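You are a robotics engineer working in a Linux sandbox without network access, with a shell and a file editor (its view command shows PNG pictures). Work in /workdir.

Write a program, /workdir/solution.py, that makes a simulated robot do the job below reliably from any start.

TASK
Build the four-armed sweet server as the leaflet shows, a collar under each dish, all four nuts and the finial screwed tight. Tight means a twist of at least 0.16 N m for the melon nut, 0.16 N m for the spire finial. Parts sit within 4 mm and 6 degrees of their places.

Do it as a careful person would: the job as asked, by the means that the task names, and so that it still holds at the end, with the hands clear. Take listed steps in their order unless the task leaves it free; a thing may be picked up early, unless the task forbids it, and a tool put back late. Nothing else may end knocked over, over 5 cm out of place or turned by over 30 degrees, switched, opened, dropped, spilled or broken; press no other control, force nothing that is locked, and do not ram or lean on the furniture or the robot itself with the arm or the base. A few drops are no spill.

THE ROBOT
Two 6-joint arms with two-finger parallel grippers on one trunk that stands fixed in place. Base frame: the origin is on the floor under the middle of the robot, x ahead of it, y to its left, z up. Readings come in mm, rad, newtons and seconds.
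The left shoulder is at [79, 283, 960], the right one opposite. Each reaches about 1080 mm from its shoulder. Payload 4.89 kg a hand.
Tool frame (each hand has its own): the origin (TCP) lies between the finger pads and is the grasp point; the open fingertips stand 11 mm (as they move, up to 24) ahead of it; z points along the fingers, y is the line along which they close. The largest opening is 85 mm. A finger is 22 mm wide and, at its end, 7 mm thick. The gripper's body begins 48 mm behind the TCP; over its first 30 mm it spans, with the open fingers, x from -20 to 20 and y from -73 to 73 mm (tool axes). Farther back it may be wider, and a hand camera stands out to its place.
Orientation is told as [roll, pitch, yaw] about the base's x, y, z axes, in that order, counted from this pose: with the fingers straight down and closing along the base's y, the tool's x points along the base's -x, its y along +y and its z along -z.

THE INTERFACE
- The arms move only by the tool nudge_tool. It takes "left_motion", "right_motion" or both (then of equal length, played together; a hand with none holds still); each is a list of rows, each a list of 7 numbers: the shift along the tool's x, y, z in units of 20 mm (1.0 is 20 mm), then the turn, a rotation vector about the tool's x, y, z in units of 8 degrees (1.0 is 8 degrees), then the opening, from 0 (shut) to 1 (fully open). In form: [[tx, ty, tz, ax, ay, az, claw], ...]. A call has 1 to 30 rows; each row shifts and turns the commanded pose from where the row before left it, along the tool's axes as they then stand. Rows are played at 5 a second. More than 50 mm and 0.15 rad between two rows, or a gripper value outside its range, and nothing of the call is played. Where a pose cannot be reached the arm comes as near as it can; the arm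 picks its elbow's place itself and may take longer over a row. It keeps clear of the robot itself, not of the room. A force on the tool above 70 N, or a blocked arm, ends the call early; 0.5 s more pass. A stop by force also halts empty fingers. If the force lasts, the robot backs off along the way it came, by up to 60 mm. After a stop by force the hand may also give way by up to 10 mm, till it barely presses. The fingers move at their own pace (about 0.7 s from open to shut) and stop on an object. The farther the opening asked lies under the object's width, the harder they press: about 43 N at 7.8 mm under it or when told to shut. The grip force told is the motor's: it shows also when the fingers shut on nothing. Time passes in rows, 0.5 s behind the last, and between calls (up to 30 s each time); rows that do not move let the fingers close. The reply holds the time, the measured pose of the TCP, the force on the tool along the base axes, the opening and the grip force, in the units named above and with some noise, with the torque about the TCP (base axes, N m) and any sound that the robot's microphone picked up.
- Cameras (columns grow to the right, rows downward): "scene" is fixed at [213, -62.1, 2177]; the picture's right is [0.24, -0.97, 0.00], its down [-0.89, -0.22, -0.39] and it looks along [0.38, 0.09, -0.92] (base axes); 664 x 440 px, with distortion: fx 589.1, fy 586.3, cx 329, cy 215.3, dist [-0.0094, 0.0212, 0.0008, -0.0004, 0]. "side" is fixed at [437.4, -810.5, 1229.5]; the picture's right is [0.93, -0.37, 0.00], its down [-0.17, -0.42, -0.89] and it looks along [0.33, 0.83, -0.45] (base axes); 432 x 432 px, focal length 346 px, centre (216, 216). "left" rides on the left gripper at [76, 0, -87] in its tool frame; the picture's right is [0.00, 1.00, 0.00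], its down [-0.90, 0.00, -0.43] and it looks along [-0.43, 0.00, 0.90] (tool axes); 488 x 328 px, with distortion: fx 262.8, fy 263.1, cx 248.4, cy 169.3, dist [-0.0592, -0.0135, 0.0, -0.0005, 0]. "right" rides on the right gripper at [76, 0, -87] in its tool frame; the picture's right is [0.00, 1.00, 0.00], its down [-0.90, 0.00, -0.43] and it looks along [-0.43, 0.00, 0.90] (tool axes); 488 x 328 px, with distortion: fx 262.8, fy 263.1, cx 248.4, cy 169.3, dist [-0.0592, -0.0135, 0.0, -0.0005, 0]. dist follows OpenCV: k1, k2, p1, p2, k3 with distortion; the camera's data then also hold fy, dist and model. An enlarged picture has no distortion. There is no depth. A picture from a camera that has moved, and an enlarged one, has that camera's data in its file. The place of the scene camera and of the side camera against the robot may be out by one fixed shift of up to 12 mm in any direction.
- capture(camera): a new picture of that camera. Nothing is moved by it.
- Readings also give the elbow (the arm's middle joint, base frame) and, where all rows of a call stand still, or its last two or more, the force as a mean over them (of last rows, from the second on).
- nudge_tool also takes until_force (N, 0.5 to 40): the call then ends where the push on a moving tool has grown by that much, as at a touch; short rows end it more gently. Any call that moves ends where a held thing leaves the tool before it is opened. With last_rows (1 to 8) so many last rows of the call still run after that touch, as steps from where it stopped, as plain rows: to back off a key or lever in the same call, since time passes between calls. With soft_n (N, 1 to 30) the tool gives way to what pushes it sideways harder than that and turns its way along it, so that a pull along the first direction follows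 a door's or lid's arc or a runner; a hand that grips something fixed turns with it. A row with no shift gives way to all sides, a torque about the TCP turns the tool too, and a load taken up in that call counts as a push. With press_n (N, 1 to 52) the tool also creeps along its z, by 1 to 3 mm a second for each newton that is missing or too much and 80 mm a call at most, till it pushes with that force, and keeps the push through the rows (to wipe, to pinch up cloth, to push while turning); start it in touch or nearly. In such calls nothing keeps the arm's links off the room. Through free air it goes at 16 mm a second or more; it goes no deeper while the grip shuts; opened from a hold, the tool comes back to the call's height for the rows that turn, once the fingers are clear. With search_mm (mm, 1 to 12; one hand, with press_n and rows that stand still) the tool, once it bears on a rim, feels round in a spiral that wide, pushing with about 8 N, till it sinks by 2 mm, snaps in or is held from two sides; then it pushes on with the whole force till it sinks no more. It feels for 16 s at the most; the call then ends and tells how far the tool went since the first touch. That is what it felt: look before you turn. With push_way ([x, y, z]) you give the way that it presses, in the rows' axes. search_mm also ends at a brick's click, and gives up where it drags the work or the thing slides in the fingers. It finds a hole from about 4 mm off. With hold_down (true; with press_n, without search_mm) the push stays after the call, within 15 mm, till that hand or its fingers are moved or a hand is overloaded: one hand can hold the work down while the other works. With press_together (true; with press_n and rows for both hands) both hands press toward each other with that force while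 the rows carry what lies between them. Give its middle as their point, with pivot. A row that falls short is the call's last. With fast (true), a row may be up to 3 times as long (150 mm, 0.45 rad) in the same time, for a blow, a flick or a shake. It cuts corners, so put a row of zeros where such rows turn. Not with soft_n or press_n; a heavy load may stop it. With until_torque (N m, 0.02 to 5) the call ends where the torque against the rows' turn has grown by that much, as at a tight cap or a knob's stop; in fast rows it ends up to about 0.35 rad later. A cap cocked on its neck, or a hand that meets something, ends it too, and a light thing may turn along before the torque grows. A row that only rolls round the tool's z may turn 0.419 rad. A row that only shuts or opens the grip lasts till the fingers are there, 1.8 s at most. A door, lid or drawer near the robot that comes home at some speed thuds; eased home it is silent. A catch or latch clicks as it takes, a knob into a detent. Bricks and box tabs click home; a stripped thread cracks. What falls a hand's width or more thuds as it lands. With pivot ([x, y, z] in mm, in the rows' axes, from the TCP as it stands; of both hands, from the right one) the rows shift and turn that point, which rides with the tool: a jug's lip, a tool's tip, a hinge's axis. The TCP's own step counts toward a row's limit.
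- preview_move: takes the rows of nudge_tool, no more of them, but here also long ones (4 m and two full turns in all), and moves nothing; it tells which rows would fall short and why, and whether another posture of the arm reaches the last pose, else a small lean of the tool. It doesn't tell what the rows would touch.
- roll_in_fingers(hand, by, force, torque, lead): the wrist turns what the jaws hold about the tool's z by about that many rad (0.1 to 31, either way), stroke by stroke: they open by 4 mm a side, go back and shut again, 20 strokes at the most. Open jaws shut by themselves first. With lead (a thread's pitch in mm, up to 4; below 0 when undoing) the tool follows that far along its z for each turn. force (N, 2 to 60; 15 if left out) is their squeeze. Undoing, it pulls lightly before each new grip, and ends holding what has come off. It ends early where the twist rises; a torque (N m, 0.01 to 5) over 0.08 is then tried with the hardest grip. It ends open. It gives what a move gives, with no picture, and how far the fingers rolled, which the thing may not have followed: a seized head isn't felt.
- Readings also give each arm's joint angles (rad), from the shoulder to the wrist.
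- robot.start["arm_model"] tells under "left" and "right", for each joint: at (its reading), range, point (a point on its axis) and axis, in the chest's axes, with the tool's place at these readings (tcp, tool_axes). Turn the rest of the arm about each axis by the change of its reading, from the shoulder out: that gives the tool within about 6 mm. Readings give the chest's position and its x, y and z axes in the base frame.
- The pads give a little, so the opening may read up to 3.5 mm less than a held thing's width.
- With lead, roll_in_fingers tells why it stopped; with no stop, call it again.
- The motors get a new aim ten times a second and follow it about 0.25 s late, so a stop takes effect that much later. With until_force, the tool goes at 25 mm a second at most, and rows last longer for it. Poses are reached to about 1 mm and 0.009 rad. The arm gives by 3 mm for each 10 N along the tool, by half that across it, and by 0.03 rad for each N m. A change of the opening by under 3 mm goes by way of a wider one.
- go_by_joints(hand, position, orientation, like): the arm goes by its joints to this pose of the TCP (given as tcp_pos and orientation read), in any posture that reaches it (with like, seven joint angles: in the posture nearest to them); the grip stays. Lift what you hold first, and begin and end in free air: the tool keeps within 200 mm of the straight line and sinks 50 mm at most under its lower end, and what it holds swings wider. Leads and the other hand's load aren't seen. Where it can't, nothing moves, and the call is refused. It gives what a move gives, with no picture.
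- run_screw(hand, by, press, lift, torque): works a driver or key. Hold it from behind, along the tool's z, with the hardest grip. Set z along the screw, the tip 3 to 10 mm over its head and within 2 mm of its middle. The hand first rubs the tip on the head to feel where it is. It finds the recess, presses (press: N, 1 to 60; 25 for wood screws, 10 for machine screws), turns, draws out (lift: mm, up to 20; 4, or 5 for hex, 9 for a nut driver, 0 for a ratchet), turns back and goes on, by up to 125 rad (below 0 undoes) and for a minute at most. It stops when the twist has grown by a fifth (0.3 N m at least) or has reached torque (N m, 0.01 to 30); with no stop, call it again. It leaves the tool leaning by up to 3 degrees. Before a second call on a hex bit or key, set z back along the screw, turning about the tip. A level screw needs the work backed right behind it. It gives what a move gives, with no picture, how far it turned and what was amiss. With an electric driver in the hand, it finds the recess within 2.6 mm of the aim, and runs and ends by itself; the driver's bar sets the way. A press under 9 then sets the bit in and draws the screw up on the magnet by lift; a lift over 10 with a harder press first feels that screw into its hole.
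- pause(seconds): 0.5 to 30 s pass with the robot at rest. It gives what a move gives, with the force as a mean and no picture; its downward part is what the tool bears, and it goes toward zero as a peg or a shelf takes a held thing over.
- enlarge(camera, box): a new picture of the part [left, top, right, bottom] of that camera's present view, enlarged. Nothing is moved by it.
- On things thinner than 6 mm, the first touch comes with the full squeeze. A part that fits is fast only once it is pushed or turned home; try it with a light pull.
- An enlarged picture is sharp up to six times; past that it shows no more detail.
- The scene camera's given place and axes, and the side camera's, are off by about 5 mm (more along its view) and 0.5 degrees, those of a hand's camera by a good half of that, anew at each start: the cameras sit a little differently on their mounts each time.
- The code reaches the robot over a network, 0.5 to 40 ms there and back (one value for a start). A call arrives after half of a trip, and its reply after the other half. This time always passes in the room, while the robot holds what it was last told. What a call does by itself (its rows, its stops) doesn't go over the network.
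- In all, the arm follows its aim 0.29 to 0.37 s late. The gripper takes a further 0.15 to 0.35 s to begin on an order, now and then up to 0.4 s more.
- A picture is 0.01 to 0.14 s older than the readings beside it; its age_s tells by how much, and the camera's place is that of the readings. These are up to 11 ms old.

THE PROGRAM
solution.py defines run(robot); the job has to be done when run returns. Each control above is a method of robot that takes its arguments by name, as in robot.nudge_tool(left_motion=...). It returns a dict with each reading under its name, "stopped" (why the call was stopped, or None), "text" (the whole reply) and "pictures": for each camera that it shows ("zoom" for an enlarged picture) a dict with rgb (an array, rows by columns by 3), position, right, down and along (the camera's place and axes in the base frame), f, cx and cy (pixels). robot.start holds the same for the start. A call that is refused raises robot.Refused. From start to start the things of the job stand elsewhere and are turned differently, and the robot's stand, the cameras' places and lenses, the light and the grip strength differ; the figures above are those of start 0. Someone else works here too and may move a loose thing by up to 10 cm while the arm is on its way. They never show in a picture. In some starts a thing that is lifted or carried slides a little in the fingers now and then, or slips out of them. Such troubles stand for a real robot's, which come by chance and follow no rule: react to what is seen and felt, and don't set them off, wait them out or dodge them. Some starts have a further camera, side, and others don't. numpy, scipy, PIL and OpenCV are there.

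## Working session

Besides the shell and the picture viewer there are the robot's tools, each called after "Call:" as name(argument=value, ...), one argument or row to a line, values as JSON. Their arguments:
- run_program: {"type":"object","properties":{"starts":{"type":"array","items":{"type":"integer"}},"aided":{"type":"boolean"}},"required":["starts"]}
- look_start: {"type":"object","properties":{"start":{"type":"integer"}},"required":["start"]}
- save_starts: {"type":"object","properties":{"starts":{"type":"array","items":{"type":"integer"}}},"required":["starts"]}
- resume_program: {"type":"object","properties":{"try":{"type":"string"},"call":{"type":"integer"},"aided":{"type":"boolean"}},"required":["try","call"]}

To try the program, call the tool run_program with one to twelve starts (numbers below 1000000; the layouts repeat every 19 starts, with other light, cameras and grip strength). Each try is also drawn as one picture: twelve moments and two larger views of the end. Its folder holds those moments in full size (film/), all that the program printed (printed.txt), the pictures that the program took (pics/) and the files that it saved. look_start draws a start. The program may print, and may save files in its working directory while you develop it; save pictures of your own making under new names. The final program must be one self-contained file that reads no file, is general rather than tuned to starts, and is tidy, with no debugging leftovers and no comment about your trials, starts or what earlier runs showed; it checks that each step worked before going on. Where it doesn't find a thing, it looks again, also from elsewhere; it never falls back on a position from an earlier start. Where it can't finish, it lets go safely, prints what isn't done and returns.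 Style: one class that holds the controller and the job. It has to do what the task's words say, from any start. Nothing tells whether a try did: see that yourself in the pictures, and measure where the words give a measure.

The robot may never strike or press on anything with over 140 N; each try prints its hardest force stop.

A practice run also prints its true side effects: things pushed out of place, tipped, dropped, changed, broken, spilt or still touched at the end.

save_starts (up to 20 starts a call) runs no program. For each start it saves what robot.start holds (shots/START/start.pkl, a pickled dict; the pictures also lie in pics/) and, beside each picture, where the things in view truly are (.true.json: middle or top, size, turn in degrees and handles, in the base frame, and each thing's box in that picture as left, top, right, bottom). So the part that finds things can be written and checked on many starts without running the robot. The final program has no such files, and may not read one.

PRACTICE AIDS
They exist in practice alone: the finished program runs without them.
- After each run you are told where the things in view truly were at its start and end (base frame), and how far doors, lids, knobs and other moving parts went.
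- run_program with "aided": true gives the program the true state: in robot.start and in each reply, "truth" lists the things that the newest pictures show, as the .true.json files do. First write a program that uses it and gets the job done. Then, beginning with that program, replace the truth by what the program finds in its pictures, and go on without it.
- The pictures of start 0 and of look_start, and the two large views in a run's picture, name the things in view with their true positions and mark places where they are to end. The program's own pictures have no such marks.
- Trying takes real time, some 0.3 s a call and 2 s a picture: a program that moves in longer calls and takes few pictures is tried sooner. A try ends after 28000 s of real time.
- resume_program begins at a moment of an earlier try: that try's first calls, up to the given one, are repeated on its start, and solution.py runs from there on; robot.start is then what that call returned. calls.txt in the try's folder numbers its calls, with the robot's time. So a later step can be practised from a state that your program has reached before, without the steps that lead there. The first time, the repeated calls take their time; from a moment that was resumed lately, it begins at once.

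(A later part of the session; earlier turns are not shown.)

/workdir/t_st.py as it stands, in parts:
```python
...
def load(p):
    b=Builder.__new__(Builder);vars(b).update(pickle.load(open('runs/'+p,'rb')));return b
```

```bash
cd /workdir && sed -n 266,432p src/e_builder.py
```

```text
                self.travel(option.hand, option.pose)
                return self.locate(option.hand, part)
        raise RuntimeError(f"no hand can look at the {part.kind}")

    def measure_grip(self):
        """Finds how the held part sits between the fingers."""
        self.check_grip()
        hand, part = self.held.hand, self.held.part
        body = SHAPES[part.kind]
        view = self.snap(hand, carried(self.pose(hand) @ self.held.grip, body.skin), 8, [part])
        view.pose = inv(view.hand) @ view.pose
        about = carried(inv(self.held.grip), Z * (8 - finger_reach(self.held.width)))
        grip, share = fit([view], body, self.held.grip, (3, 1.5, 1.5, 0.05, 0.1, 0.05), 5, about=about,
                          reaches=(2.5, 1.6, 1.0, 0.6, 0.5))
        if share < GOOD_FIT * 0.8:
            raise RuntimeError(f"the {part.kind} doesn't sit in the fingers as it should")
        self.held.grip = grip

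    def lookouts(self, hand, pose, points, but, count):
        """Poses near this one from which the camera sees the points, from different sides."""
        obstacles, focus, options = self.obstacles(), points.mean(0), []
        for offset in product((-70, -35, 0, 35, 70), (-70, -35, 0, 35, 70), (0, 35)):
            stand = shifted(pose, offset)
            cost = awkwardness(hand, [stand], self.gap(hand), obstacles, self.table)
            if cost < 20 and self.gaps(hand, stand, obstacles).min() > 13:
                ray = (stand @ CAMERA_MOUNT)[:3, 3] - focus
                cost += 20 * (1 - self.sight(hand, stand, points, but)) + norm(ray) / 100 + 60 * max(unit(ray)[2] - 0.93, 0)
                options.append(Record(pose=stand, cost=cost, ray=unit(ray)))
        if not options:
            raise RuntimeError("no place to look from")
        chosen = []
        for _ in range(count):
            chosen.append(min(options, key=lambda option: option.cost + sum(
                15 * max(0.45 - norm(option.ray - other.ray), 0) for other in chosen)))
        return [option.pose for option in reversed(chosen)]

    def measure_post(self, hand, post, pose, count=2):
        """Measures the topmost part on a post, or the base at an empty socket, from near a pose."""
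        part = self.stacks.get(post, self.stacks[ROD])[-1]
        body = SHAPES[part.kind]
        if post not in self.stacks:
            about = carried(SOCKETS[post], Z * PEG_LENGTH)
            points = np.r_[ring(34, HUB_TOP, count=8), ring(6, 0, count=12) + about]
            spread = (3, 3, 0.7, 0.003, 0.003, 0.05)
        else:
            about = carried(inv(part.pose), self.tips[post])
            seat = SEATS[part.kind]
            if part.kind not in ("base", "arm"):
                body = changed(body, pieces=body.pieces + pin(seat[2], about[2]))
            points = np.r_[np.linspace(seat + (about - seat) / 4, about, 8), ring(12, 0, count=8) + seat]
            spread = (3, 3, 1, 0.02, 0.02, 0.02 if part.kind == "arm" else 0)
        points, views = carried(part.pose, points), []
        for stand in self.lookouts(hand, pose, points, [part], count):
            self.travel(hand, stand)
            framed = points_of(part) if body.hollow else points
            views.append(self.snap(hand, framed, 10, [part] + self.stacks.get(post, []), points.mean(0)))
        pose, share = fit(views[::-1], body, part.pose, spread, 7, about=about, reaches=(2.5, 1.6, 1.0, 0.6, 0.5))
        if share < GOOD_FIT * 0.8:
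            raise RuntimeError(f"the {part.kind} on the server isn't where it was")
        if post in self.stacks:
            self.tips[post] = carried(pose, about)
        part.pose = pose
        return views

    # ------------------------------------------------ planning

    def plan(self, part, goals, also=(), start=None):
        """The easiest way to take a part to one of the goals, or None. Without goals, just to lift it.

        A goal has poses for the part, the height from which it is lowered, the lean it allows and,
        if it is on the server, its post. start is where the part is supposed to be by then.
        """
        points, start, best = self.obstacles([part], also), part.pose if start is None else start, None

        def easiest(hand, poses, rise, gap):
            costs = [awkwardness(hand, [pose, shifted(pose, Z * rise), pose @ frame(Z * HOVER)], gap, points,
                                 self.table) + abs(posture(hand, pose).roll) / 8 for pose in poses]
            return min(zip(costs, range(len(costs))), default=(np.inf, None))

        for grip, hand in product(grips(part.kind, start, self.table), SIDES):
            suited, gap = [goal for goal in goals if grip.firm or goal.post is None], grip.width + OPENING
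            if (best and best.cost < grip.cost + 1) or (goals and not suited):
                continue
            cost, index = easiest(hand, grip.poses, LIFT, gap)
            if cost == np.inf:
                continue
            hold = inv(start) @ grip.poses[index]
            for goal in suited or [None]:
                more, targets = 0, goal and [pose for pose in goal.poses if tilt_of(pose @ hold) < goal.lean]
                if goal:
                    more, index = easiest(hand, [pose @ hold for pose in targets], goal.rise, gap)
                if grip.cost + cost + more < (best.cost if best else np.inf):
                    best = Record(cost=grip.cost + cost + more, part=part, hand=hand, width=grip.width, hold=hold,
                                  goal=goal, target=goal and targets[index])
        return best

    def goal_on(self, kind, post):
        if post not in self.stacks:
            return Record(poses=[self.stacks[ROD][0].pose @ SOCKETS[post]], rise=PEG_LENGTH + 12, lean=50 * DEG,
                          post=post)
        below = self.stacks[post][-1]
        seat = frame(np.r_[self.tips[post][:2], carried(below.pose, SEATS[below.kind])[2]])
        return Record(poses=[seat @ turn for turn in ROUND], rise=self.tips[post][2] - seat[2, 3] + 12,
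                      lean=(3 if kind in THREADED else 50) * DEG, post=post)

    def reach_over(self, places):
        """For each hand, whether it can stand upright over each place."""
        poses = np.array([frame(place) for place in places])
        return np.array([posture(hand, poses).slack > 22 for hand in SIDES])

    def screw_reach(self, site):
        """The places of the screws of a server at a site, and which hand can stand over which."""
        screws = np.array([part.pose[:3, 3] for part in design(site, len(STEPS)) if part.kind in THREADED])
        return screws, self.reach_over(screws + Z * 60)

    def plan_slide(self, base, site, but):
        """The easiest hold for sliding the base to a site, or None. Best the fingers close along the way."""
        points, way, plans = self.obstacles([base, *but]), unit((site - base.pose)[:3, 3] + 1e-9), []
        for hand, hold in product(SIDES, HUB_HOLDS):
            poses = [pose @ hold for pose in track(base.pose, site)]
            askew = 1 - min(abs(pose[:3, 1] @ way) for pose in poses)
            if askew < 0.6:
                poses += [end @ frame(Z * HOVER) for end in (poses[0], poses[-1])]
                cost = awkwardness(hand, poses, FULL_GAP, points, self.table) / len(poses) + 3 * askew
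                plans += [Record(cost=cost, hand=hand, hold=hold)] * bool(cost < np.inf)
        return min(plans, key=lambda plan: plan.cost, default=None)

    def choose_site(self, base):
        """Where to build: the hands must stand upright over every screw, with few parts in the way."""
        others = [part for part in self.loose if part is not base]
        middles = np.array([middle_of(part)[:2] for part in others])
        radii = np.array([norm(points_of(part)[:, :2] - middle, axis=1).max() for part, middle in zip(others, middles)])
        late = np.array([part.kind not in ("arm", "column", "collar") for part in others])
        fixed, options = cKDTree(self.obstacles(self.loose)[:, :2]), []
        grid = product(np.arange(self.front + 85, 880, 20), np.arange(-320, 320, 20), np.arange(-30, 31, 15) * DEG)
        for site in [base.pose] + [frame((x, y, self.table), base.pose[:3, :3]) @ spun(yaw) for x, y, yaw in grid]:
            screws, reach = self.screw_reach(site)
            way = np.linspace(base.pose[:2, 3], site[:2, 3], 12)
            if reach.any(0).all() and fixed.query(way[3:])[0].min() > 78 and fixed.query(screws[:, :2])[0].min() > 20:
                gaps = norm(middles[:, None] - screws[:, :2], axis=2) - radii[:, None]
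                in_the_way = (gaps[:, ROD] < 90) | (gaps[:, STUDS].min(1) < np.where(late, 65, 25))
                in_the_way |= norm(middles[:, None] - way, axis=2).min(1) - radii < 80
                cost = in_the_way.sum() + 0.6 * (~reach).sum() + apart(site, base.pose) / 200
                options.append((cost + norm(turn_of(site @ inv(base.pose))) + 2 * (site is not base.pose), site))
        for _, site in sorted(options, key=lambda option: option[0]):
            if site is base.pose or self.plan_slide(base, site, others):
                return site
        raise RuntimeError("no room to build within reach")

    def server_to_be(self, steps):
        """The server after so many steps, and the base all along its way if it has yet to be slid."""
        ways = [track(part.pose, self.site) for part in self.loose if part.kind == "base"]
        return design(self.site, steps) + [Record(kind="base", pose=pose) for way in ways for pose in way]

    def free_spots(self, part, rest):
        """A few goals on the table for a part that rests that way, clear of all things and of the
        server to be, the best first."""
        ys = self.obstacles()[:, 1]
        spots = block(np.arange(self.front + 30, 930, 12), np.arange(ys.min() + 30, ys.max() - 30, 12), [self.table])
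        reach = self.reach_over(spots + Z * 110)
        spots, reach = spots[reach.any(0)], reach[:, reach.any(0)]
        foot = carried(rest, SHAPES[part.kind].skin)
        foot = foot[np.unique(np.round(foot[:, :2] / 8), axis=0, return_index=True)[1]]
        things = distance_from(self.obstacles([part]))
        server = distance_from(np.vstack([points_of(p) for p in self.server_to_be(len(STEPS))]))
        gaps = np.array([np.minimum.reduce([things(feet), server(feet) - 25, feet[..., 0] - self.front]).min(1)
                         for feet in (spots[:, None] + carried(turn, foot) for turn in ROUND)]).T
```

```bash
cd /workdir && cat src/b_vision.py src/c_survey.py dev.py; cat solution.py; cat t_plan.py t_st.py
```

```text
# ---------------------------------------------------------------- pictures

def view_of(picture):
    """A picture with its camera's pose. hidden marks the pixels that are to be ignored."""
    axes = Rotation.from_matrix(np.c_[picture["right"], picture["down"], picture["along"]]).as_matrix()
    rgb = picture["rgb"]
    return Record(pose=frame(picture["position"], axes), f=picture["f"], rgb=rgb, tones=tones(rgb),
                  centre=np.array([picture["cx"], picture["cy"]]), hidden=np.zeros(rgb.shape[:2], np.uint8))


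def changed(record, **fields):
    return Record(**{**vars(record), **fields})


def project(view, points):
    q = carried(inv(view.pose), points)
    return view.centre + view.f * q[..., :2] / np.maximum(q[..., 2:], 1.0)


def on_plane(view, pixels, z):
    """Where the rays through these pixels meet the level z."""
    flat = (np.asarray(pixels, float) - view.centre) / view.f
    rays = np.concatenate([flat, np.ones_like(flat[..., :1])], -1) @ view.pose[:3, :3].T
    return view.pose[:3, 3] + rays * (z - view.pose[2, 3]) / np.minimum(rays[..., 2:], -1e-3)


def scale_at(view, point):
    """Pixels to the mm."""
    return view.f / max(carried(inv(view.pose), point)[2], 1.0)


def in_picture(view, pixels, margin=2):
    size = np.array(view.rgb.shape[1::-1])
    return ((pixels >= margin) & (pixels <= size - 1 - margin)).all(-1)


def tones(rgb, blur=0.9):
    """Brightness and two hues on a log scale, so that exposure and colour cast drop out."""
    r, g, b = cv2.split(np.log(cv2.GaussianBlur(rgb.astype(np.float32), (0, 0), blur) + 14))
    return cv2.merge([(r + g + b) / 3, 1.5 * (r - g), 1.5 * (g - b)])


def sample(image, pixels):
    pixels = np.asarray(pixels, np.float32)
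    return cv2.remap(image, pixels[..., 0], pixels[..., 1], cv2.INTER_LINEAR,
                     borderMode=cv2.BORDER_REPLICATE)


def paint(mask, pixels):
    hull = cv2.convexHull(np.round(np.clip(pixels, -3e4, 3e4) * 16).astype(np.int32))
    cv2.fillConvexPoly(mask, hull, 1, shift=4)


def shadow(view, pieces, pose):
    """The pixels that a body covers."""
    mask = np.zeros(view.rgb.shape[:2], np.uint8)
    for piece in pieces:
        paint(mask, project(view, carried(pose, piece)))
    return mask


def covered(mask, pixels):
    column, row = np.clip(np.round(pixels), 0, np.array(mask.shape[::-1]) - 1).astype(int).T
    return mask[row, column] > 0


def shown(view, points, margin=2):
    """The share of the points that are in the picture and not hidden."""
    pixels = project(view, points)
    return (in_picture(view, pixels, margin) & ~covered(view.hidden, pixels)).mean()


def along_loop(loop, pixels, spacing):
    """Evenly spaced points of a closed line, with its direction at each."""
    run = np.r_[0, np.cumsum(norm(np.roll(pixels, -1, 0) - pixels, axis=1) + 1e-9)]
    marks = np.linspace(0, run[-1], int(np.clip(run[-1] / spacing, 8, 400)), endpoint=False)
    side = np.searchsorted(run, marks, "right") - 1
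    step = (np.roll(loop, -1, 0) - loop)[side]
    return loop[side] + step * ((marks - run[side]) / np.diff(run)[side])[:, None], unit(step + 1e-9)


def traced(view, pose, points, ways):
    """The pixels of edge points and the edge's normals in the picture."""
    pixels = project(view, carried(pose, points))
    along = unit(project(view, carried(pose, points + 0.01 * ways)) - pixels + 1e-12)
    return pixels, np.c_[along[:, 1], -along[:, 0]]


def outline(view, body, pose, spacing=5):
    """The body's edges that show in a view, as points and directions in its own frame."""
    mask, edges = shadow(view, body.pieces, pose), []
    for piece in body.pieces:
        pixels = project(view, carried(pose, piece))
        hull = cv2.convexHull(pixels.astype(np.float32), returnPoints=False)[:, 0]
        points, ways = along_loop(piece[hull], pixels[hull], spacing)
        pixels, normals = traced(view, pose, points, ways)
        free = ~covered(mask, pixels + 1.8 * normals)
        edges.append(np.c_[points, ways][free])
    eye = carried(inv(pose), view.pose[:3, 3])
    for crease in body.creases:
        if eye[2] > crease[0, 2] + 5:
            points, ways = along_loop(crease, project(view, carried(pose, crease)), spacing)
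            above = [p for p in body.pieces if not body.hollow
                     and p[:, 2].min() > crease[0, 2] - 0.1 and p[:, 2].max() > crease[0, 2] + 0.1]
            hidden = covered(shadow(view, above, pose), project(view, carried(pose, points)))
            edges.append(np.c_[points, ways][~hidden])
    edges = np.vstack(edges)
    pixels = project(view, carried(pose, edges[:, :3]))
    edges = edges[in_picture(view, pixels, 4) & ~covered(view.hidden, pixels)]
    return edges[:, :3], edges[:, 3:]


def nearest_edges(view, pixels, normals, reach):
    """For each pixel, the offset of the best edge along its normal, and that edge's strength."""
    offsets = np.arange(-reach - 1, reach + 1.01, 0.5)
    profile = sample(view.tones, pixels[:, None] + normals[:, None] * offsets[:, None])
    slope, offsets = norm(profile[:, 2:] - profile[:, :-2], axis=2), offsets[1:-1]
    inner = slope[:, 1:-1]
    peaks = (inner >= slope[:, :-2]) & (inner >= slope[:, 2:])
    merit = peaks * np.sqrt(inner) * np.exp(-0.7 * (offsets[1:-1] / reach) ** 2)
    rows, best = np.arange(len(pixels)), merit.argmax(1) + 1
    low, top, high = (slope[rows, best + k] for k in (-1, 0, 1))
    fine = np.clip(0.25 * (low - high) / np.minimum(low - 2 * top + high, -1e-6), -0.25, 0.25)
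    return offsets[best] + fine, np.clip(top / 0.06 - 0.25, 0, 1) * (merit.max(1) > 0)


def edge_maps(view, cell, count=12):
    """For each direction, how clear an edge across it lies in each cell of the picture."""
    dx, dy = (cv2.Sobel(view.tones, cv2.CV_32F, *d, scale=0.125) for d in ((1, 0), (0, 1)))
    xx, xy, yy = (dx * dx).sum(2), (dx * dy).sum(2), (dy * dy).sum(2)
    clear = np.clip(np.sqrt(xx + yy) / 0.07 - 0.2, 0, 1)
    double = np.arctan2(2 * xy, xx - yy)
    maps = []
    for a in np.arange(count) * 2 * np.pi / count:
        one = clear * np.maximum(np.cos(double - a), 0) ** 4
        one = cv2.GaussianBlur(cv2.dilate(one.astype(np.float32), np.ones((cell, cell))), (0, 0), 0.5 * cell)
        maps.append(one[::cell, ::cell])
    return np.array(maps)


def best_shift(view, maps, cell, body, pose, reach):
    """Slides the body's edges over the picture: the best score and the pose that goes with it."""
    points, ways = outline(view, body, pose, spacing=max(5, 2 * cell))
    if len(points) < 12:
        return 0.0, pose
    pixels, normals = traced(view, pose, points, ways)
    kinds = np.round(np.arctan2(normals[:, 1], normals[:, 0]) / np.pi * len(maps)).astype(int) % len(maps)
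    middle = carried(pose, points.mean(0))
    n = int(np.ceil(reach * scale_at(view, middle) / cell))
    padded = np.pad(maps, ((0, 0), (n, n + 1), (n, n + 1)))
    total = sum(padded[k, v:v + 2 * n + 1, u:u + 2 * n + 1]
                for k, (u, v) in zip(kinds, np.round(pixels / cell).astype(int))) / len(points)
    row, column = np.unravel_index(total.argmax(), total.shape)
    moved = on_plane(view, project(view, middle) + cell * np.array([column - n, row - n]), middle[2])
    return total.max(), shifted(pose, moved - middle)


def fit(views, body, pose, spread, search=0.0, variants=(), about=(0, 0, 0), reaches=(1.6, 1.0, 0.6, 0.5)):
    """Fits a body's edges to the views. Gives its pose and the share of the edges that were found.

    spread holds how far the pose may be out along and round the base axes, turning about the body's
    point `about`. With search, the pose and its variants are first slid that far over the first view.
    """
    prior, spread = pose, np.maximum(spread, 1e-6)
    if search:
        cell = max(1, round(0.5 * scale_at(views[0], pose[:3, 3])))
        maps = edge_maps(views[0], cell)
        pose = max((best_shift(views[0], maps, cell, body, p, search) for p in (pose, *variants)),
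                   key=lambda tried: tried[0])[1]
    pivot = frame(about)
    for reach in reaches:
        centre = carried(pose, np.array(about, float))
        rows, misses, weights, hits = [], [], [], []
        for view in views:
            points, ways = outline(view, body, pose)
            if len(points) < 12:
                continue
            pixels, normals = traced(view, pose, points, ways)
            scale = scale_at(view, centre)
            offsets, strength = nearest_edges(view, pixels, normals, max(reach * scale, 2.0))
            world = carried(pose, points)
            pull = np.stack([((project(view, world + 0.01 * axis) - pixels) * normals).sum(1)
                             for axis in (X, Y, Z)], 1) * 100 / scale
            rows.append(np.c_[pull, np.cross(world - centre, pull)])
            misses.append(offsets / scale)
            weights.append(strength)
            hits.append(strength * (np.abs(offsets) < max(0.35 * scale, 1.2)))
        if not rows:
            return pose, 0.0
        rows, misses, weights = np.vstack(rows), np.concatenate(misses), np.concatenate(weights)
        drift = np.r_[(pose @ pivot - prior @ pivot)[:3, 3], turn_of(pose[:3, :3] @ prior[:3, :3].T)]
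        step = np.zeros(6)
        for _ in range(8):
            trust = weights / (1 + ((misses - rows @ step) / (0.35 * reach)) ** 2) / 0.5 ** 2
            step = np.linalg.solve((rows.T * trust) @ rows + np.diag(spread ** -2),
                                   (rows.T * trust) @ misses - drift / spread ** 2)
        pose = frame(centre + step[:3], step[3:]) @ frame(-centre) @ pose
    return pose, float(np.concatenate(hits).mean())


# ---------------------------------------------------------------- finding things on the table

def overhead(views, table, scale=1.2):
    """Joins views from one place into a single one that looks straight down on the table."""
    (near, far), (right, left) = (480, 1240), (-900, 840)
    eye = views[0].pose[:3, 3]
    width, height = int((left - right) * scale), int((far - near) * scale)
    top = Record(pose=frame(eye, np.c_[-Y, -X, -Z]), f=scale * (eye[2] - table),
                 centre=scale * np.array([left - eye[1], far - eye[0]]))
    ground = on_plane(top, np.dstack(np.meshgrid(np.arange(width), np.arange(height))), table)
    colours, filled = np.ones((height, width, 3), np.float32), np.zeros((height, width), bool)
    for view in views:
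        pixels = project(view, ground)
        seen = in_picture(view, pixels, -1.5) & (sample(view.hidden, pixels) == 0)
        patch = sample(view.rgb, pixels)[seen] + 1.0
        if filled[seen].any():
            patch *= np.median((colours[seen] / patch)[filled[seen]], 0)
        colours[seen], filled[seen] = patch, True
    colours[~filled] = np.median(colours[filled], 0)
    top.rgb, top.hidden = np.clip(colours, 0, 255).astype(np.uint8), (~filled).astype(np.uint8)
    top.tones = tones(top.rgb)
    return top


def cropped(view, point, radius):
    """The part of a view round a point, and the slice of the picture that it takes."""
    middle, half = project(view, point), radius * scale_at(view, point)
    size = np.array(view.rgb.shape[1::-1])
    low, high = np.clip(middle - half, 0, size - 2).astype(int), np.clip(middle + half, 2, size).astype(int)
    window = np.s_[low[1]:high[1], low[0]:high[0]]
    return Record(pose=view.pose, f=view.f, centre=view.centre - low, rgb=view.rgb[window],
                  tones=view.tones[window], hidden=view.hidden[window]), window


def unlike_wood(view):
    """How each pixel's tones differ from those of the table top round it."""
    offset, gain = np.array([3, -0.5, -0.5]), np.array([80, 120, 120])
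    small = cv2.resize(view.tones, None, fx=0.125, fy=0.125, interpolation=cv2.INTER_AREA)
    wood = cv2.medianBlur(np.clip((small - offset) * gain, 0, 255).astype(np.uint8), 41) / gain + offset
    return view.tones - cv2.resize(wood.astype(np.float32), view.rgb.shape[1::-1])


def front_edge(top, table):
    """The x of the table's front edge, where the hue changes all along a row."""
    height, width = top.rgb.shape[:2]
    xs = on_plane(top, np.c_[np.zeros(height), np.arange(height)], table)[:, 0]
    hues = top.tones[:, width // 4:-width // 4, 1:]
    return xs[np.argmax(np.median(norm(hues - np.roll(hues, 12, 0), axis=2), 1) * (xs < 700))] + 5


def leaflet_outline(top, on_table):
    """The pixels round the leaflet, the one large pale patch over the table; None if it isn't seen."""
    blue = top.rgb[..., 2]
    pale = (blue > 1.7 * np.median(blue[on_table])) & on_table
    pale = cv2.morphologyEx(pale.astype(np.uint8), cv2.MORPH_OPEN, np.ones((7, 7)))
    patches = [cv2.convexHull(c) for c in cv2.findContours(pale, cv2.RETR_EXTERNAL, cv2.CHAIN_APPROX_SIMPLE)[0]]
    patches = [p for p in patches if cv2.contourArea(p) > 12000 and p[:, 0, 1].min() < 150
               and abs(p[:, 0, 0].mean() / blue.shape[1] - 0.5) < 0.25]
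    return cv2.convexHull(np.vstack(patches))[:, 0] if patches else None


def cover(view, stuff, body, pose, reach):
    """Slides a body's shadow over a map of stuff: how well it is filled at best, and where."""
    place = pose[:3, 3]
    near, window = cropped(view, place, norm(body.skin, axis=1).max() + reach + 12)
    inside = shadow(near, body.pieces, pose)
    if inside.sum() < 50:
        return 0.0, pose
    around = cv2.dilate(inside, np.ones((11, 11))) - cv2.dilate(inside, np.ones((3, 3)))
    u, v, width, height = cv2.boundingRect(around)
    pattern = (inside / inside.sum() - around / max(around.sum(), 1))[v:v + height, u:u + width]
    n = int(reach * scale_at(view, place))
    area = np.pad(stuff[window], n)[v:v + height + 2 * n, u:u + width + 2 * n]
    _, score, _, corner = cv2.minMaxLoc(cv2.matchTemplate(area, pattern.astype(np.float32), cv2.TM_CCORR))
    return score, shifted(pose, on_plane(near, project(near, place) + corner - n, place[2]) - place)


def peaks(stuff, blur, least):
    smooth = cv2.GaussianBlur(stuff, (0, 0), blur)
    tops = (smooth == cv2.dilate(smooth, np.ones((4 * blur, 4 * blur)))) & (smooth > least)
    return np.argwhere(tops)[:, ::-1]


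def matches_for(top, table, stuff, kind):
    """Tries a kind of part on every patch of its stuff. The score counts both filling and edges."""
    body, poses = SHAPES[kind], rests(kind)
    size = norm(np.ptp(body.skin, axis=0)[:2]) / 2
    for seed in on_plane(top, peaks(stuff, 20 if size > 60 else 10, 0.12), table):
        tries = [cover(top, stuff, body, shifted(rest, seed), 0.8 * size) for rest in poses]
        for filled, pose in sorted(tries, key=lambda tried: -tried[0])[:4]:
            if filled > (0.05 if body.hollow else 0.3):
                spread = (5, 5, 0.1, 0.01, 0.01, 0.1) if len(poses) > 1 else (5, 5, 0.1, 0, 0, 0)
                pose, share = fit([cropped(top, pose[:3, 3], 2 * size + 60)[0]], body, pose, spread,
                                  search=size * body.hollow, reaches=(4, 3, 2, 1.5))
                filled = cover(top, stuff, body, pose, 1)[0]
                yield Record(kind=kind, pose=pose, score=share + (0.3 + filled / 2 if body.hollow else filled))


def find_things(top, table, free, counts):
    """The best matches for so many things of each kind in the free pixels of an overhead view."""
    light, red, yellow = cv2.split(unlike_wood(top))
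    glare = np.clip((light - 0.45) / 0.25, 0, 1)
    brass = np.maximum(np.clip((yellow - 0.1) / 0.25, 0, 1), glare)
    steel = np.maximum(np.clip((-red - 0.03) / 0.12, 0, 1) * (yellow < 0.35), glare)
    stuffs = {"small dish": steel, "large dish": steel, "rack": np.clip((light - 0.1) / 0.2, 0, 1)}
    free, wanted, found = free.astype(np.uint8), dict(counts), []
    for group in (["base"], ["large dish", "small dish"], ["column"], ["arm"], ["rack"],
                  ["collar", "finial", "nut"]):
        matches = [match for kind in group if wanted.get(kind)
                   for match in matches_for(top, table, stuffs.get(kind, brass) * free, kind)]
        for match in sorted(matches, key=lambda match: -match.score):
            taken = shadow(top, SHAPES[match.kind].pieces, match.pose)
            if wanted[match.kind] and match.score > 0.95 and free[taken > 0].mean() > 0.7:
                found.append(match)
                wanted[match.kind] -= 1
                free &= 1 - cv2.dilate(taken, np.ones((5, 5)))
    return found
"""development wrapper: logs, overlays, checkpoints"""
import sys,os,pickle,time,traceback
sys.path.insert(0,'/workdir')
import server
from server import *
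from dbg import overlay,sheet
from PIL import Image
np.set_printoptions(precision=2,suppress=True,linewidth=200)
LOG=open('log.txt','a',buffering=1)
def log(*a): print(*a,file=LOG)
server.print=lambda *a:(print(f'#{G.tap.n}',*a),log('!!',*a))
class Tap:
    def __init__(s,robot,n=0): s.r=robot;s.n=n;s.start=robot.start;s.Refused=robot.Refused;s.verbose=False;s.t=0
    def __getattr__(s,name):
        f=getattr(s.r,name)
        def g(**k):
            s.n+=1;r=f(**k);s.t=r.get('t',s.t)
            h=k.get('hand') or ('left' if 'left_motion' in k else 'right')
            if name not in('enlarge','capture'):
                who=[];fr=sys._getframe(1)
                while fr and len(who)<3:
                    if fr.f_code.co_name not in('call','slide','go','w','<lambda>'): who.append(fr.f_code.co_name)
                    fr=fr.f_back
                extra=[l for l in r['text'].split('\n') if l.strip() and 'joints allow' not in l and not l.startswith(('left_','right_','chest','t:')) and not (r['stopped'] and r['stopped'] in l)]
                line=f'  #{s.n} {name[:4]} {h[0]} t{r["t"]:.0f} {np.array(r[h+"_tcp_pos"])} F{np.array(r[h+"_ft_force"])} g{r[h+"_finger_gap"]} {"<".join(who[:2])} '+(r['stopped'] or '').replace('the force on the tool changed by as much as was asked','TOUCH').split(';')[0][:150]+(' '+str(extra)[:400] if extra else '')
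                log(line)
                if s.verbose: print(line)
            return r
        return g
G=Record(tap=None,k=0,quiet=False)
_fit=server.fit
def fit_logged(views,body,pose,spread,*a,**k):
    out=_fit(views,body,pose,spread,*a,**k)
    if hasattr(views[0],'hand'):
        who=sys._getframe(1).f_code.co_name;who=sys._getframe(2).f_code.co_name if who.startswith('<') else who
        name=next((n for n,b in SHAPES.items() if b.pieces[0] is body.pieces[0]),'pin')
        ab=np.array(k.get('about',a[2] if len(a)>2 else (0,0,0)),float);G.k+=1
        d=carried(out[0],ab)-carried(pose,ab)
        log(f'  fit{G.k} #{G.tap.n} {who} {name} {out[1]:.2f} d',d,'w',np.degrees(turn_of(out[0]@inv(pose))).round(1))
        for j,v in enumerate(views):
            w=changed(v,rgb=(v.rgb*np.where(v.hidden[...,None]>0,np.array([.7,.7,1]),1)).astype(np.uint8))
            Image.fromarray(overlay(w,[(body,out[0])],f'{G.k} {who} {name} {out[1]:.2f}')).save(f'fit{G.k:03d}{"abc"[j]}.jpg',quality=88)
        pickle.dump(([changed(v,tones=None,rgb=cv2.imencode('.png',v.rgb)[1],hidden=cv2.imencode('.png',v.hidden)[1]) for v in views],name,changed(body,tree=None) if name=='pin' or body is not SHAPES[name] else None,pose,spread,a,k,out),open(f'fit{G.k:03d}.pkl','wb'))
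    return out
server.fit=fit_logged
def save(b,tag,quiet=False):
    d={k:v for k,v in vars(b).items() if k not in('robot',)}
    d['readings']={k:v for k,v in d['readings'].items() if k!='pictures'}
    d['lenses']={k:changed(v,tones=None,rgb=np.zeros(v.rgb.shape,bool)[...,:0],hidden=None) for k,v in d['lenses'].items()}
    pickle.dump(d,open(f'state_{b.robot.n}.pkl','wb'));l=f'== {tag} call {b.robot.n} t {b.robot.t:.0f} wall {time.time()-G.t0:.0f}';log(l);quiet or print(l)
def begin(robot,state=None,cls=None):
    G.t0=time.time();cls=cls or Builder
    if state is None:
        G.tap=Tap(robot);return cls(G.tap)
    G.tap=Tap(robot,int(state.split('_')[-1][:-4]));b=cls.__new__(cls)
    vars(b).update(pickle.load(open('/workdir/runs/'+state,'rb')));b.robot=G.tap
    vars(b).setdefault('calibrated',set(SIDES))
    return b
import sys; sys.path.insert(0,'/workdir')
from dev import *
def run(robot):
    b=begin(robot,'030_start0/state_591.pkl'); b.readings.update(robot.start); h='left'
    b.go(h,b.seat_); b.set_fingers(h,0); print(b.gap(h),b.force(h))
    out=[]
    for k in range(10):
        r=b.call('nudge_tool',left_motion=[[0,0,0,0,0,-0.12,0],[0]*7,[0]*7,[0]*7]); out.append(r['left_wrist_torque'][2])
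    print('undo',out)
    G.tap.verbose=True
    for t in (0.24,0.4,0.8):
        r=b.call('roll_in_fingers',hand=h,by=4,lead=1,torque=t)
"""offline planner dry run on the saved surveys"""
from dbg import *
import sys,time
class Dry(Builder):
    def __init__(s,n):
        e,lf,F=pickle.load(open(f'shots/{n}/found.pkl','rb'))
        s.table,s.front=740.,e[0];s.held=None;s.stacks={};s.tips={};s.log=[];s.n=n
        foot=along_loop(lf,lf[:,:2],8)[0];s.leaflet=np.vstack([foot+Z*z for z in range(0,330,10)])
        s.loose=[f for f in F if f.kind!='rack'];s.racks=[f for f in F if f.kind=='rack']
    def note(s,p,w): s.log.append('%s%s%s%d%s'%(w,p.part.kind[:5].replace(' ',''),p.hand[0].upper(),round(tilt_of(p.part.pose@p.hold)/DEG),'' if p.cost<9 else '(%.0f)'%p.cost))
    def shift(s,p): s.note(p,'>');p.part.pose=p.target
    def take(s,p): s.note(p,'');return True
    def insert(s,p): pass
    def look_at(s,p): p.pose=p.pose@spun(np.random.default_rng(s.n).uniform(0,1.57))
    def slide_base(s,base):
        p=s.plan_slide(base,s.site,[])
        if p is None: s.log.append('NOSLIDE');return Builder.slide_base(s,base)
        s.log.append('>slide'+p.hand[0]);base.pose=s.site
if __name__=='__main__':
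  for n in map(int,sys.argv[1:]):
    t=time.time();b=Dry(n);base=[p for p in b.loose if p.kind=='base'][0];b0=base.pose
    try:
        b.stand_base()
        for i,(kind,posts) in enumerate(STEPS,1):
            for k in range(20):
                if not b.clear_way(i): break
            posts=list(posts)
            for k in range(14):
                if not posts: break
                p=b.mount(kind,posts)
                if p: posts.remove(p.goal.post)
            if posts: raise RuntimeError('loop '+kind)
        r='ok'
    except Exception as e: r='FAIL '+repr(e)
    print(n,r,'%.0fs'%(time.time()-t),b0[:2,3].round(),b.site[:2,3].round(),round(heading(b.site[:,0])/DEG)%90,' '.join(l for l in b.log if l[0]=='>' or '(' in l or not l.endswith(('L0','R0','27','12'))),flush=True)
from dbg import *
def load(p):
    b=Builder.__new__(Builder);vars(b).update(pickle.load(open('runs/'+p,'rb')));return b
```

```bash
cd /workdir; cat build.py; ls runs/030_start0 runs/031_start0 | head -60; cat runs/030_start0/log.txt | tail -30; cat runs/029_start0/log.txt | tail -40
```

```text
import glob
open('/workdir/server.py','w').write(''.join(open(f).read() for f in sorted(glob.glob('/workdir/src/*.py'))))
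runs/030_start0:
calls.txt
film
film.png
fit001.pkl
fit001a.jpg
fit002.pkl
fit002a.jpg
fit003.pkl
fit003a.jpg
fit003b.jpg
fit004.pkl
fit004a.jpg
log.txt
pics
printed.txt
solution.py
state_591.pkl

runs/031_start0:
calls.txt
film
film.png
log.txt
printed.txt
solution.py
  #559 nudg l t841 [ 399.8  520.9 1017.9] F[-1.   1.1  0.3] g12.8 travel<park 
  #560 go_b l t842 [ 400.   520.1 1020.1] F[ 0.2  0.2 -0.7] g12.8 travel<park 
  #575 nudg l t854 [853.5 126.  828.1] F[0.  0.5 0.3] g34.1 travel<take 
  #576 go_b l t855 [853.9 123.3 830.1] F[ 0.4 -0.5 -0.2] g34.1 travel<take 
  fit1 #577 locate nut 0.86 d [-0.05 -0.46 -0.07] w [-0. -0.  0.]
  fit2 #577 locate finial 0.36 d [-0.78  1.39 -0.07] w [-0.  0.  0.]
  #578 nudg l t858 [855.4 122.2 777.8] F[-0.6  1.4  0.1] g34.1 go_gently<take 
  #579 go_b l t859 [854.  122.9 770.3] F[-0.8  0.2  0.1] g34.1 take<mount 
  #580 nudg l t860 [853.9 122.9 770.3] F[-1.3  0.2 -0.4] g24.9 set_fingers<take 
  #581 nudg l t862 [853.6 123.9 799. ] F[ 0.9 -1.1 -1.4] g24.9 go_gently<take 
  #582 nudg l t865 [749.6 -63.9 885.9] F[-0.6  0.6 -0.2] g24.9 travel<measure_post 
  #583 go_b l t866 [750.5 -62.7 886.7] F[-0.3  0.5 -1.5] g24.9 travel<measure_post 
  #585 nudg l t867 [ 715.1 -134.1  889.3] F[-1.2  0.8 -0.7] g24.9 travel<measure_post 
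  #586 go_b l t868 [ 715.  -132.7  886.7] F[ 0.   0.4 -0.6] g24.9 travel<measure_post 
  fit3 #587 measure_post small dish 0.85 d [-0.85 -0.38  0.06] w [ 1.5  0.6 -0. ]
  fit4 #588 measure_grip nut 0.90 d [-0.51 -0.05 -0.21] w [ 0.4  1.6 -0.2]
  #589 nudg l t870 [714.2 -98.  876.2] F[-0.6 -0.7 -0.8] g24.9 travel<line_up 
  #590 go_b l t870 [714.1 -98.2 875. ] F[ 0.1  0.1 -0.2] g24.9 travel<line_up 
  #591 go_b l t871 [715.  -98.4 864.7] F[ 0.   0.1 -0.5] g24.9 settle<ins 
== hover call 591 t 871 wall 80
  #592 nudg l t873 [715.2 -98.2 861. ] F[0.5 1.4 1.7] g24.9 touch_down<ins stopped in row 7 (left hand): TOUCH
  #593 roll l t939 [712.9 -96.8 860. ] F[-0.2 -0.5 -0.3] g36.3 ins<mount  ['fingers rolled: 18.326', 'strokes: 7']
  #594 roll l t1003 [713.3 -96.7 859.6] F[ 0.2 -0.7 -0.7] g37.8 ins<mount  ['fingers rolled: 15.708', 'strokes: 6']
  #595 roll l t1038 [712.4 -97.2 860.7] F[-0.1  0.1 -0.2] g37.8 ins<mount the twist at the wrist rose to the torque asked for ['fingers rolled: 3.997', 'strokes: 4']
  #559 nudg l t848 [806.2 130.3 824.4] F[-1.   1.1  0.3] g33.7 travel<look_at 
  #560 go_b l t849 [805.2 128.3 827.3] F[ 0.5 -0.3  0.5] g33.7 travel<look_at 
  fit1 #561 locate nut 0.00 d [-0.03 -0.05 -0.  ] w [ 0.  0. -0.]
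  fit2 #561 locate finial 0.00 d [0.   0.03 0.  ] w [-0.  0. -0.]
```

View /workdir/start0/pics/000_scene.png

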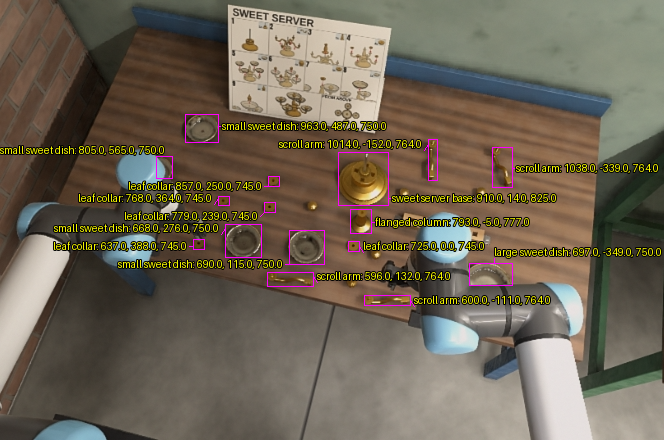

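```bash
cd /workdir && cat runs/030_start0/solution.py; cat runs/031_start0/printed.txt; cat runs/031_start0/log.txt; ls; ls runs/001_start0 runs/001_start0/pics | head -40
```

```text
import sys; sys.path.insert(0,'/workdir')
from dev import *
def run(robot):
    b=begin(robot,'027_start0/state_558.pkl')
    b.back_off(); b.survey(); print([(t.kind,t.pose[:2,3].round(),round(t.score,2)) for t in b.loose])
    while b.clear_way(5): print("aside")
    def ins(plan):
        h=plan.hand
        pose,depth=b.line_up(plan); print('seat',pose[:3,3],'depth',depth,'grip',b.held.grip[:3,3],np.degrees(tilt_of(b.held.grip)),np.degrees(tilt_of(pose)))
        G.tap.verbose=True
        b.settle(h,shifted(pose,Z*(depth+2)))
        b.plan_=plan;b.seat_=pose;save(b,'hover')
        b.touch_down(h,depth+4,4)
        for k in range(3):
            r=b.call('roll_in_fingers',hand=h,by=31,lead=1,torque=0.24)
            print([k for k in r if not k.startswith(('left','right'))])
            if 'twist' in r['text']: break
        raise SystemExit
    server.Builder.insert=lambda s,p:ins(p)
    try:
        while 1: b.mount('nut',[0,1,2,3])
    except SystemExit: pass
24.7 [0.  1.5 0.1]
undo [-0.15, -0.18, -0.2, -0.22, -0.21, -0.18, -0.2, -0.2, -0.2, -0.2]
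  #604 roll l t1067 [714.5 -98.2 855.5] F[0.1 0.1 0.5] g37.6 run<<module> the twist at the wrist rose to the torque asked for ['fingers rolled: 0.017', 'strokes: 2']
  #605 roll l t1114 [709.1 -97.  862.3] F[ 0.  -0.3  0.2] g37.6 run<<module> the twist at the wrist rose to the torque asked for ['fingers rolled: 3.264', 'strokes: 6']
  #606 roll l t1134 [709.8 -97.1 866.2] F[-0.7 -0.3  0.4] g37.6 run<<module>  ['fingers rolled: 3.997', 'strokes: 3']
  #592 go_b l t1040 [714.3 -98.2 854.3] F[-1.  0.  0.] g37.6 run<<module> 
  #593 nudg l t1041 [714.4 -98.  854.4] F[0.  1.5 0.1] g24.7 set_fingers<run 
  #594 nudg l t1042 [714.8 -97.9 854.5] F[2.4 0.3 0.2] g24.7 run<<module> 
  #595 nudg l t1044 [714.4 -97.9 854.6] F[2.3 1.3 0.9] g24.7 run<<module> 
  #596 nudg l t1045 [714.8 -97.7 854.8] F[3.1 0.4 0.4] g24.7 run<<module> 
  #597 nudg l t1047 [714.4 -97.7 854.6] F[2.7 0.1 1.4] g24.7 run<<module> 
  #598 nudg l t1048 [715.1 -97.7 854.8] F[3.2 0.4 1.4] g24.7 run<<module> 
  #599 nudg l t1049 [715.1 -97.8 854.7] F[ 1.3  0.1 -0.3] g24.7 run<<module> 
  #600 nudg l t1051 [715.1 -97.5 854.9] F[ 2.4  1.3 -0.3] g24.7 run<<module> 
  #601 nudg l t1052 [715.6 -97.8 854.4] F[0.7 0.7 0.4] g24.7 run<<module> 
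  #602 nudg l t1054 [714.9 -97.4 854.9] F[ 2.   1.8 -0.4] g24.7 run<<module> 
  #603 nudg l t1055 [715.8 -97.7 854.4] F[1.6 1.9 0.4] g24.7 run<<module> 
  #604 roll l t1067 [714.5 -98.2 855.5] F[0.1 0.1 0.5] g37.6 run<<module> the twist at the wrist rose to the torque asked for ['fingers rolled: 0.017', 'strokes: 2']
  #605 roll l t1114 [709.1 -97.  862.3] F[ 0.  -0.3  0.2] g37.6 run<<module> the twist at the wrist rose to the torque asked for ['fingers rolled: 3.264', 'strokes: 6']
  #606 roll l t1134 [709.8 -97.1 866.2] F[-0.7 -0.3  0.4] g37.6 run<<module>  ['fingers rolled: 3.997', 'strokes: 3']
__pycache__
build.py
cal0.npy
cal1.npy
cal1.py
dbg.py
dev.py
find_all.sh
grid.py
kin.py
maps.py
mont.py
pics
runs
server.py
shots
solution.py
src
start0
t_dim.py
t_fg.py
t_find.py
t_geo.py
t_lay.py
t_mos.py
t_mos2.py
t_plan.py
t_rack.py
t_st.py
truth.py
vis0.py
xlib.pyls: cannot access 'runs/001_start0': No such file or directory
ls: cannot access 'runs/001_start0/pics': No such file or directory
```

```bash
cd /workdir && ls runs pics | head -100; cat truth.py | head -30; python -c "
import json;d=json.load(open('shots/0/pics/000_scene.true.json'));print(type(d));print(json.dumps(d)[:1800])"
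```

```text
pics:
a.png
b.png
f0.png
f1.png
f10.png
f11.png
f12.png
f13.png
f14.png
f15.png
f16.png
f17.png
f18.png
f2.png
f3.png
f4.png
f5.png
f6.png
f7.png
f8.png
f9.png
g1.png
g2.png
lay.png
leaf.png
m.png
maps.png
starts_a.png
starts_b.png

runs:
002_start0
003_start0
004_start0
005_start0
006_start0
007_start0
008_start0
009_start0
010_start1
010_start10
010_start11
010_start12
010_start2
010_start3
010_start4
010_start5
010_start6
010_start7
010_start8
010_start9
011_start13
011_start14
011_start15
011_start16
011_start17
011_start18
012_start0
013_start0
014_start0
015_start0
016_start0
017_start0
018_start0
019_start0
020_start0
021_start0
022_start0
023_start0
024_start0
025_start0
026_start0
027_start0
028_start0
029_start0
030_start0
031_start0
import json,glob
def truth(s):
    th={}
    for f in glob.glob(f'/workdir/shots/{s}/pics/*.true.json'):
        for t in json.load(open(f))['things']:
            th[(t['name'],tuple(t['centre']))]=t
    return [t for k,t in sorted(th.items())]
<class 'dict'>
{"time_s": 0.0, "things": [{"name": "sweet server base", "centre": [910.0, 14.0, 825.0], "size": [134.0, 134.0, 171.0], "yaw": -93.0, "tilt": 0, "foot_top_z": [740.0, 911.0], "box": [338, 152, 388, 205]}, {"name": "scroll arm", "centre": [1014.0, -152.0, 764.0], "size": [111.0, 23.0, 53.0], "yaw": 8.0, "tilt": 1, "foot_top_z": [737.0, 791.0], "box": [428, 139, 437, 180]}, {"name": "leaf collar", "centre": [779.0, 239.0, 745.0], "size": [29.0, 29.0, 10.0], "yaw": 106.0, "tilt": 0, "foot_top_z": [740.0, 750.0], "box": [264, 202, 275, 212]}, {"name": "small sweet dish", "centre": [690.0, 115.0, 750.0], "size": [90.0, 90.0, 20.0], "yaw": 83.0, "tilt": 0, "foot_top_z": [740.0, 760.0], "box": [289, 230, 324, 264]}, {"name": "scroll arm", "centre": [596.0, 132.0, 764.0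], "size": [111.0, 23.0, 53.0], "yaw": 96.0, "tilt": 1, "foot_top_z": [737.0, 791.0], "box": [267, 272, 313, 286]}, {"name": "leaf collar", "centre": [637.0, 388.0, 745.0], "size": [29.0, 29.0, 10.0], "yaw": -149.0, "tilt": 0, "foot_top_z": [740.0, 750.0], "box": [193, 239, 204, 249]}, {"name": "small sweet dish", "centre": [805.0, 565.0, 750.0], "size": [90.0, 90.0, 20.0], "yaw": -139.0, "tilt": 0, "foot_top_z": [740.0, 760.0], "box": [156, 156, 172, 178]}, {"name": "scroll arm", "centre": [1038.0, -339.0, 764.0], "size": [111.0, 23.0, 53.0], "yaw": 29.0, "tilt": 1, "foot_top_z": [737.0, 791.0], "box": [492, 147, 512, 187]}, {"name": "leaf collar", "centre": [768.0, 364.0, 745.0], "size": [29.0, 29.0, 10.0], "yaw": 22.0, "tilt": 0, "foot_top_z": [740.0, 750.0], "box": [218, 196, 229, 205]}, {"name": "small sweet dish", "centre": [668.0, 276.0, 750.0], "size": [90.0, 90.0, 20.0], "yaw": -32.0, "tilt": 0, "foot_top_z": [740.0, 760.0], "box": [225, 224, 261, 257]}, {"name": "scroll arm", "centre": [600.0, -111.0, 7
```

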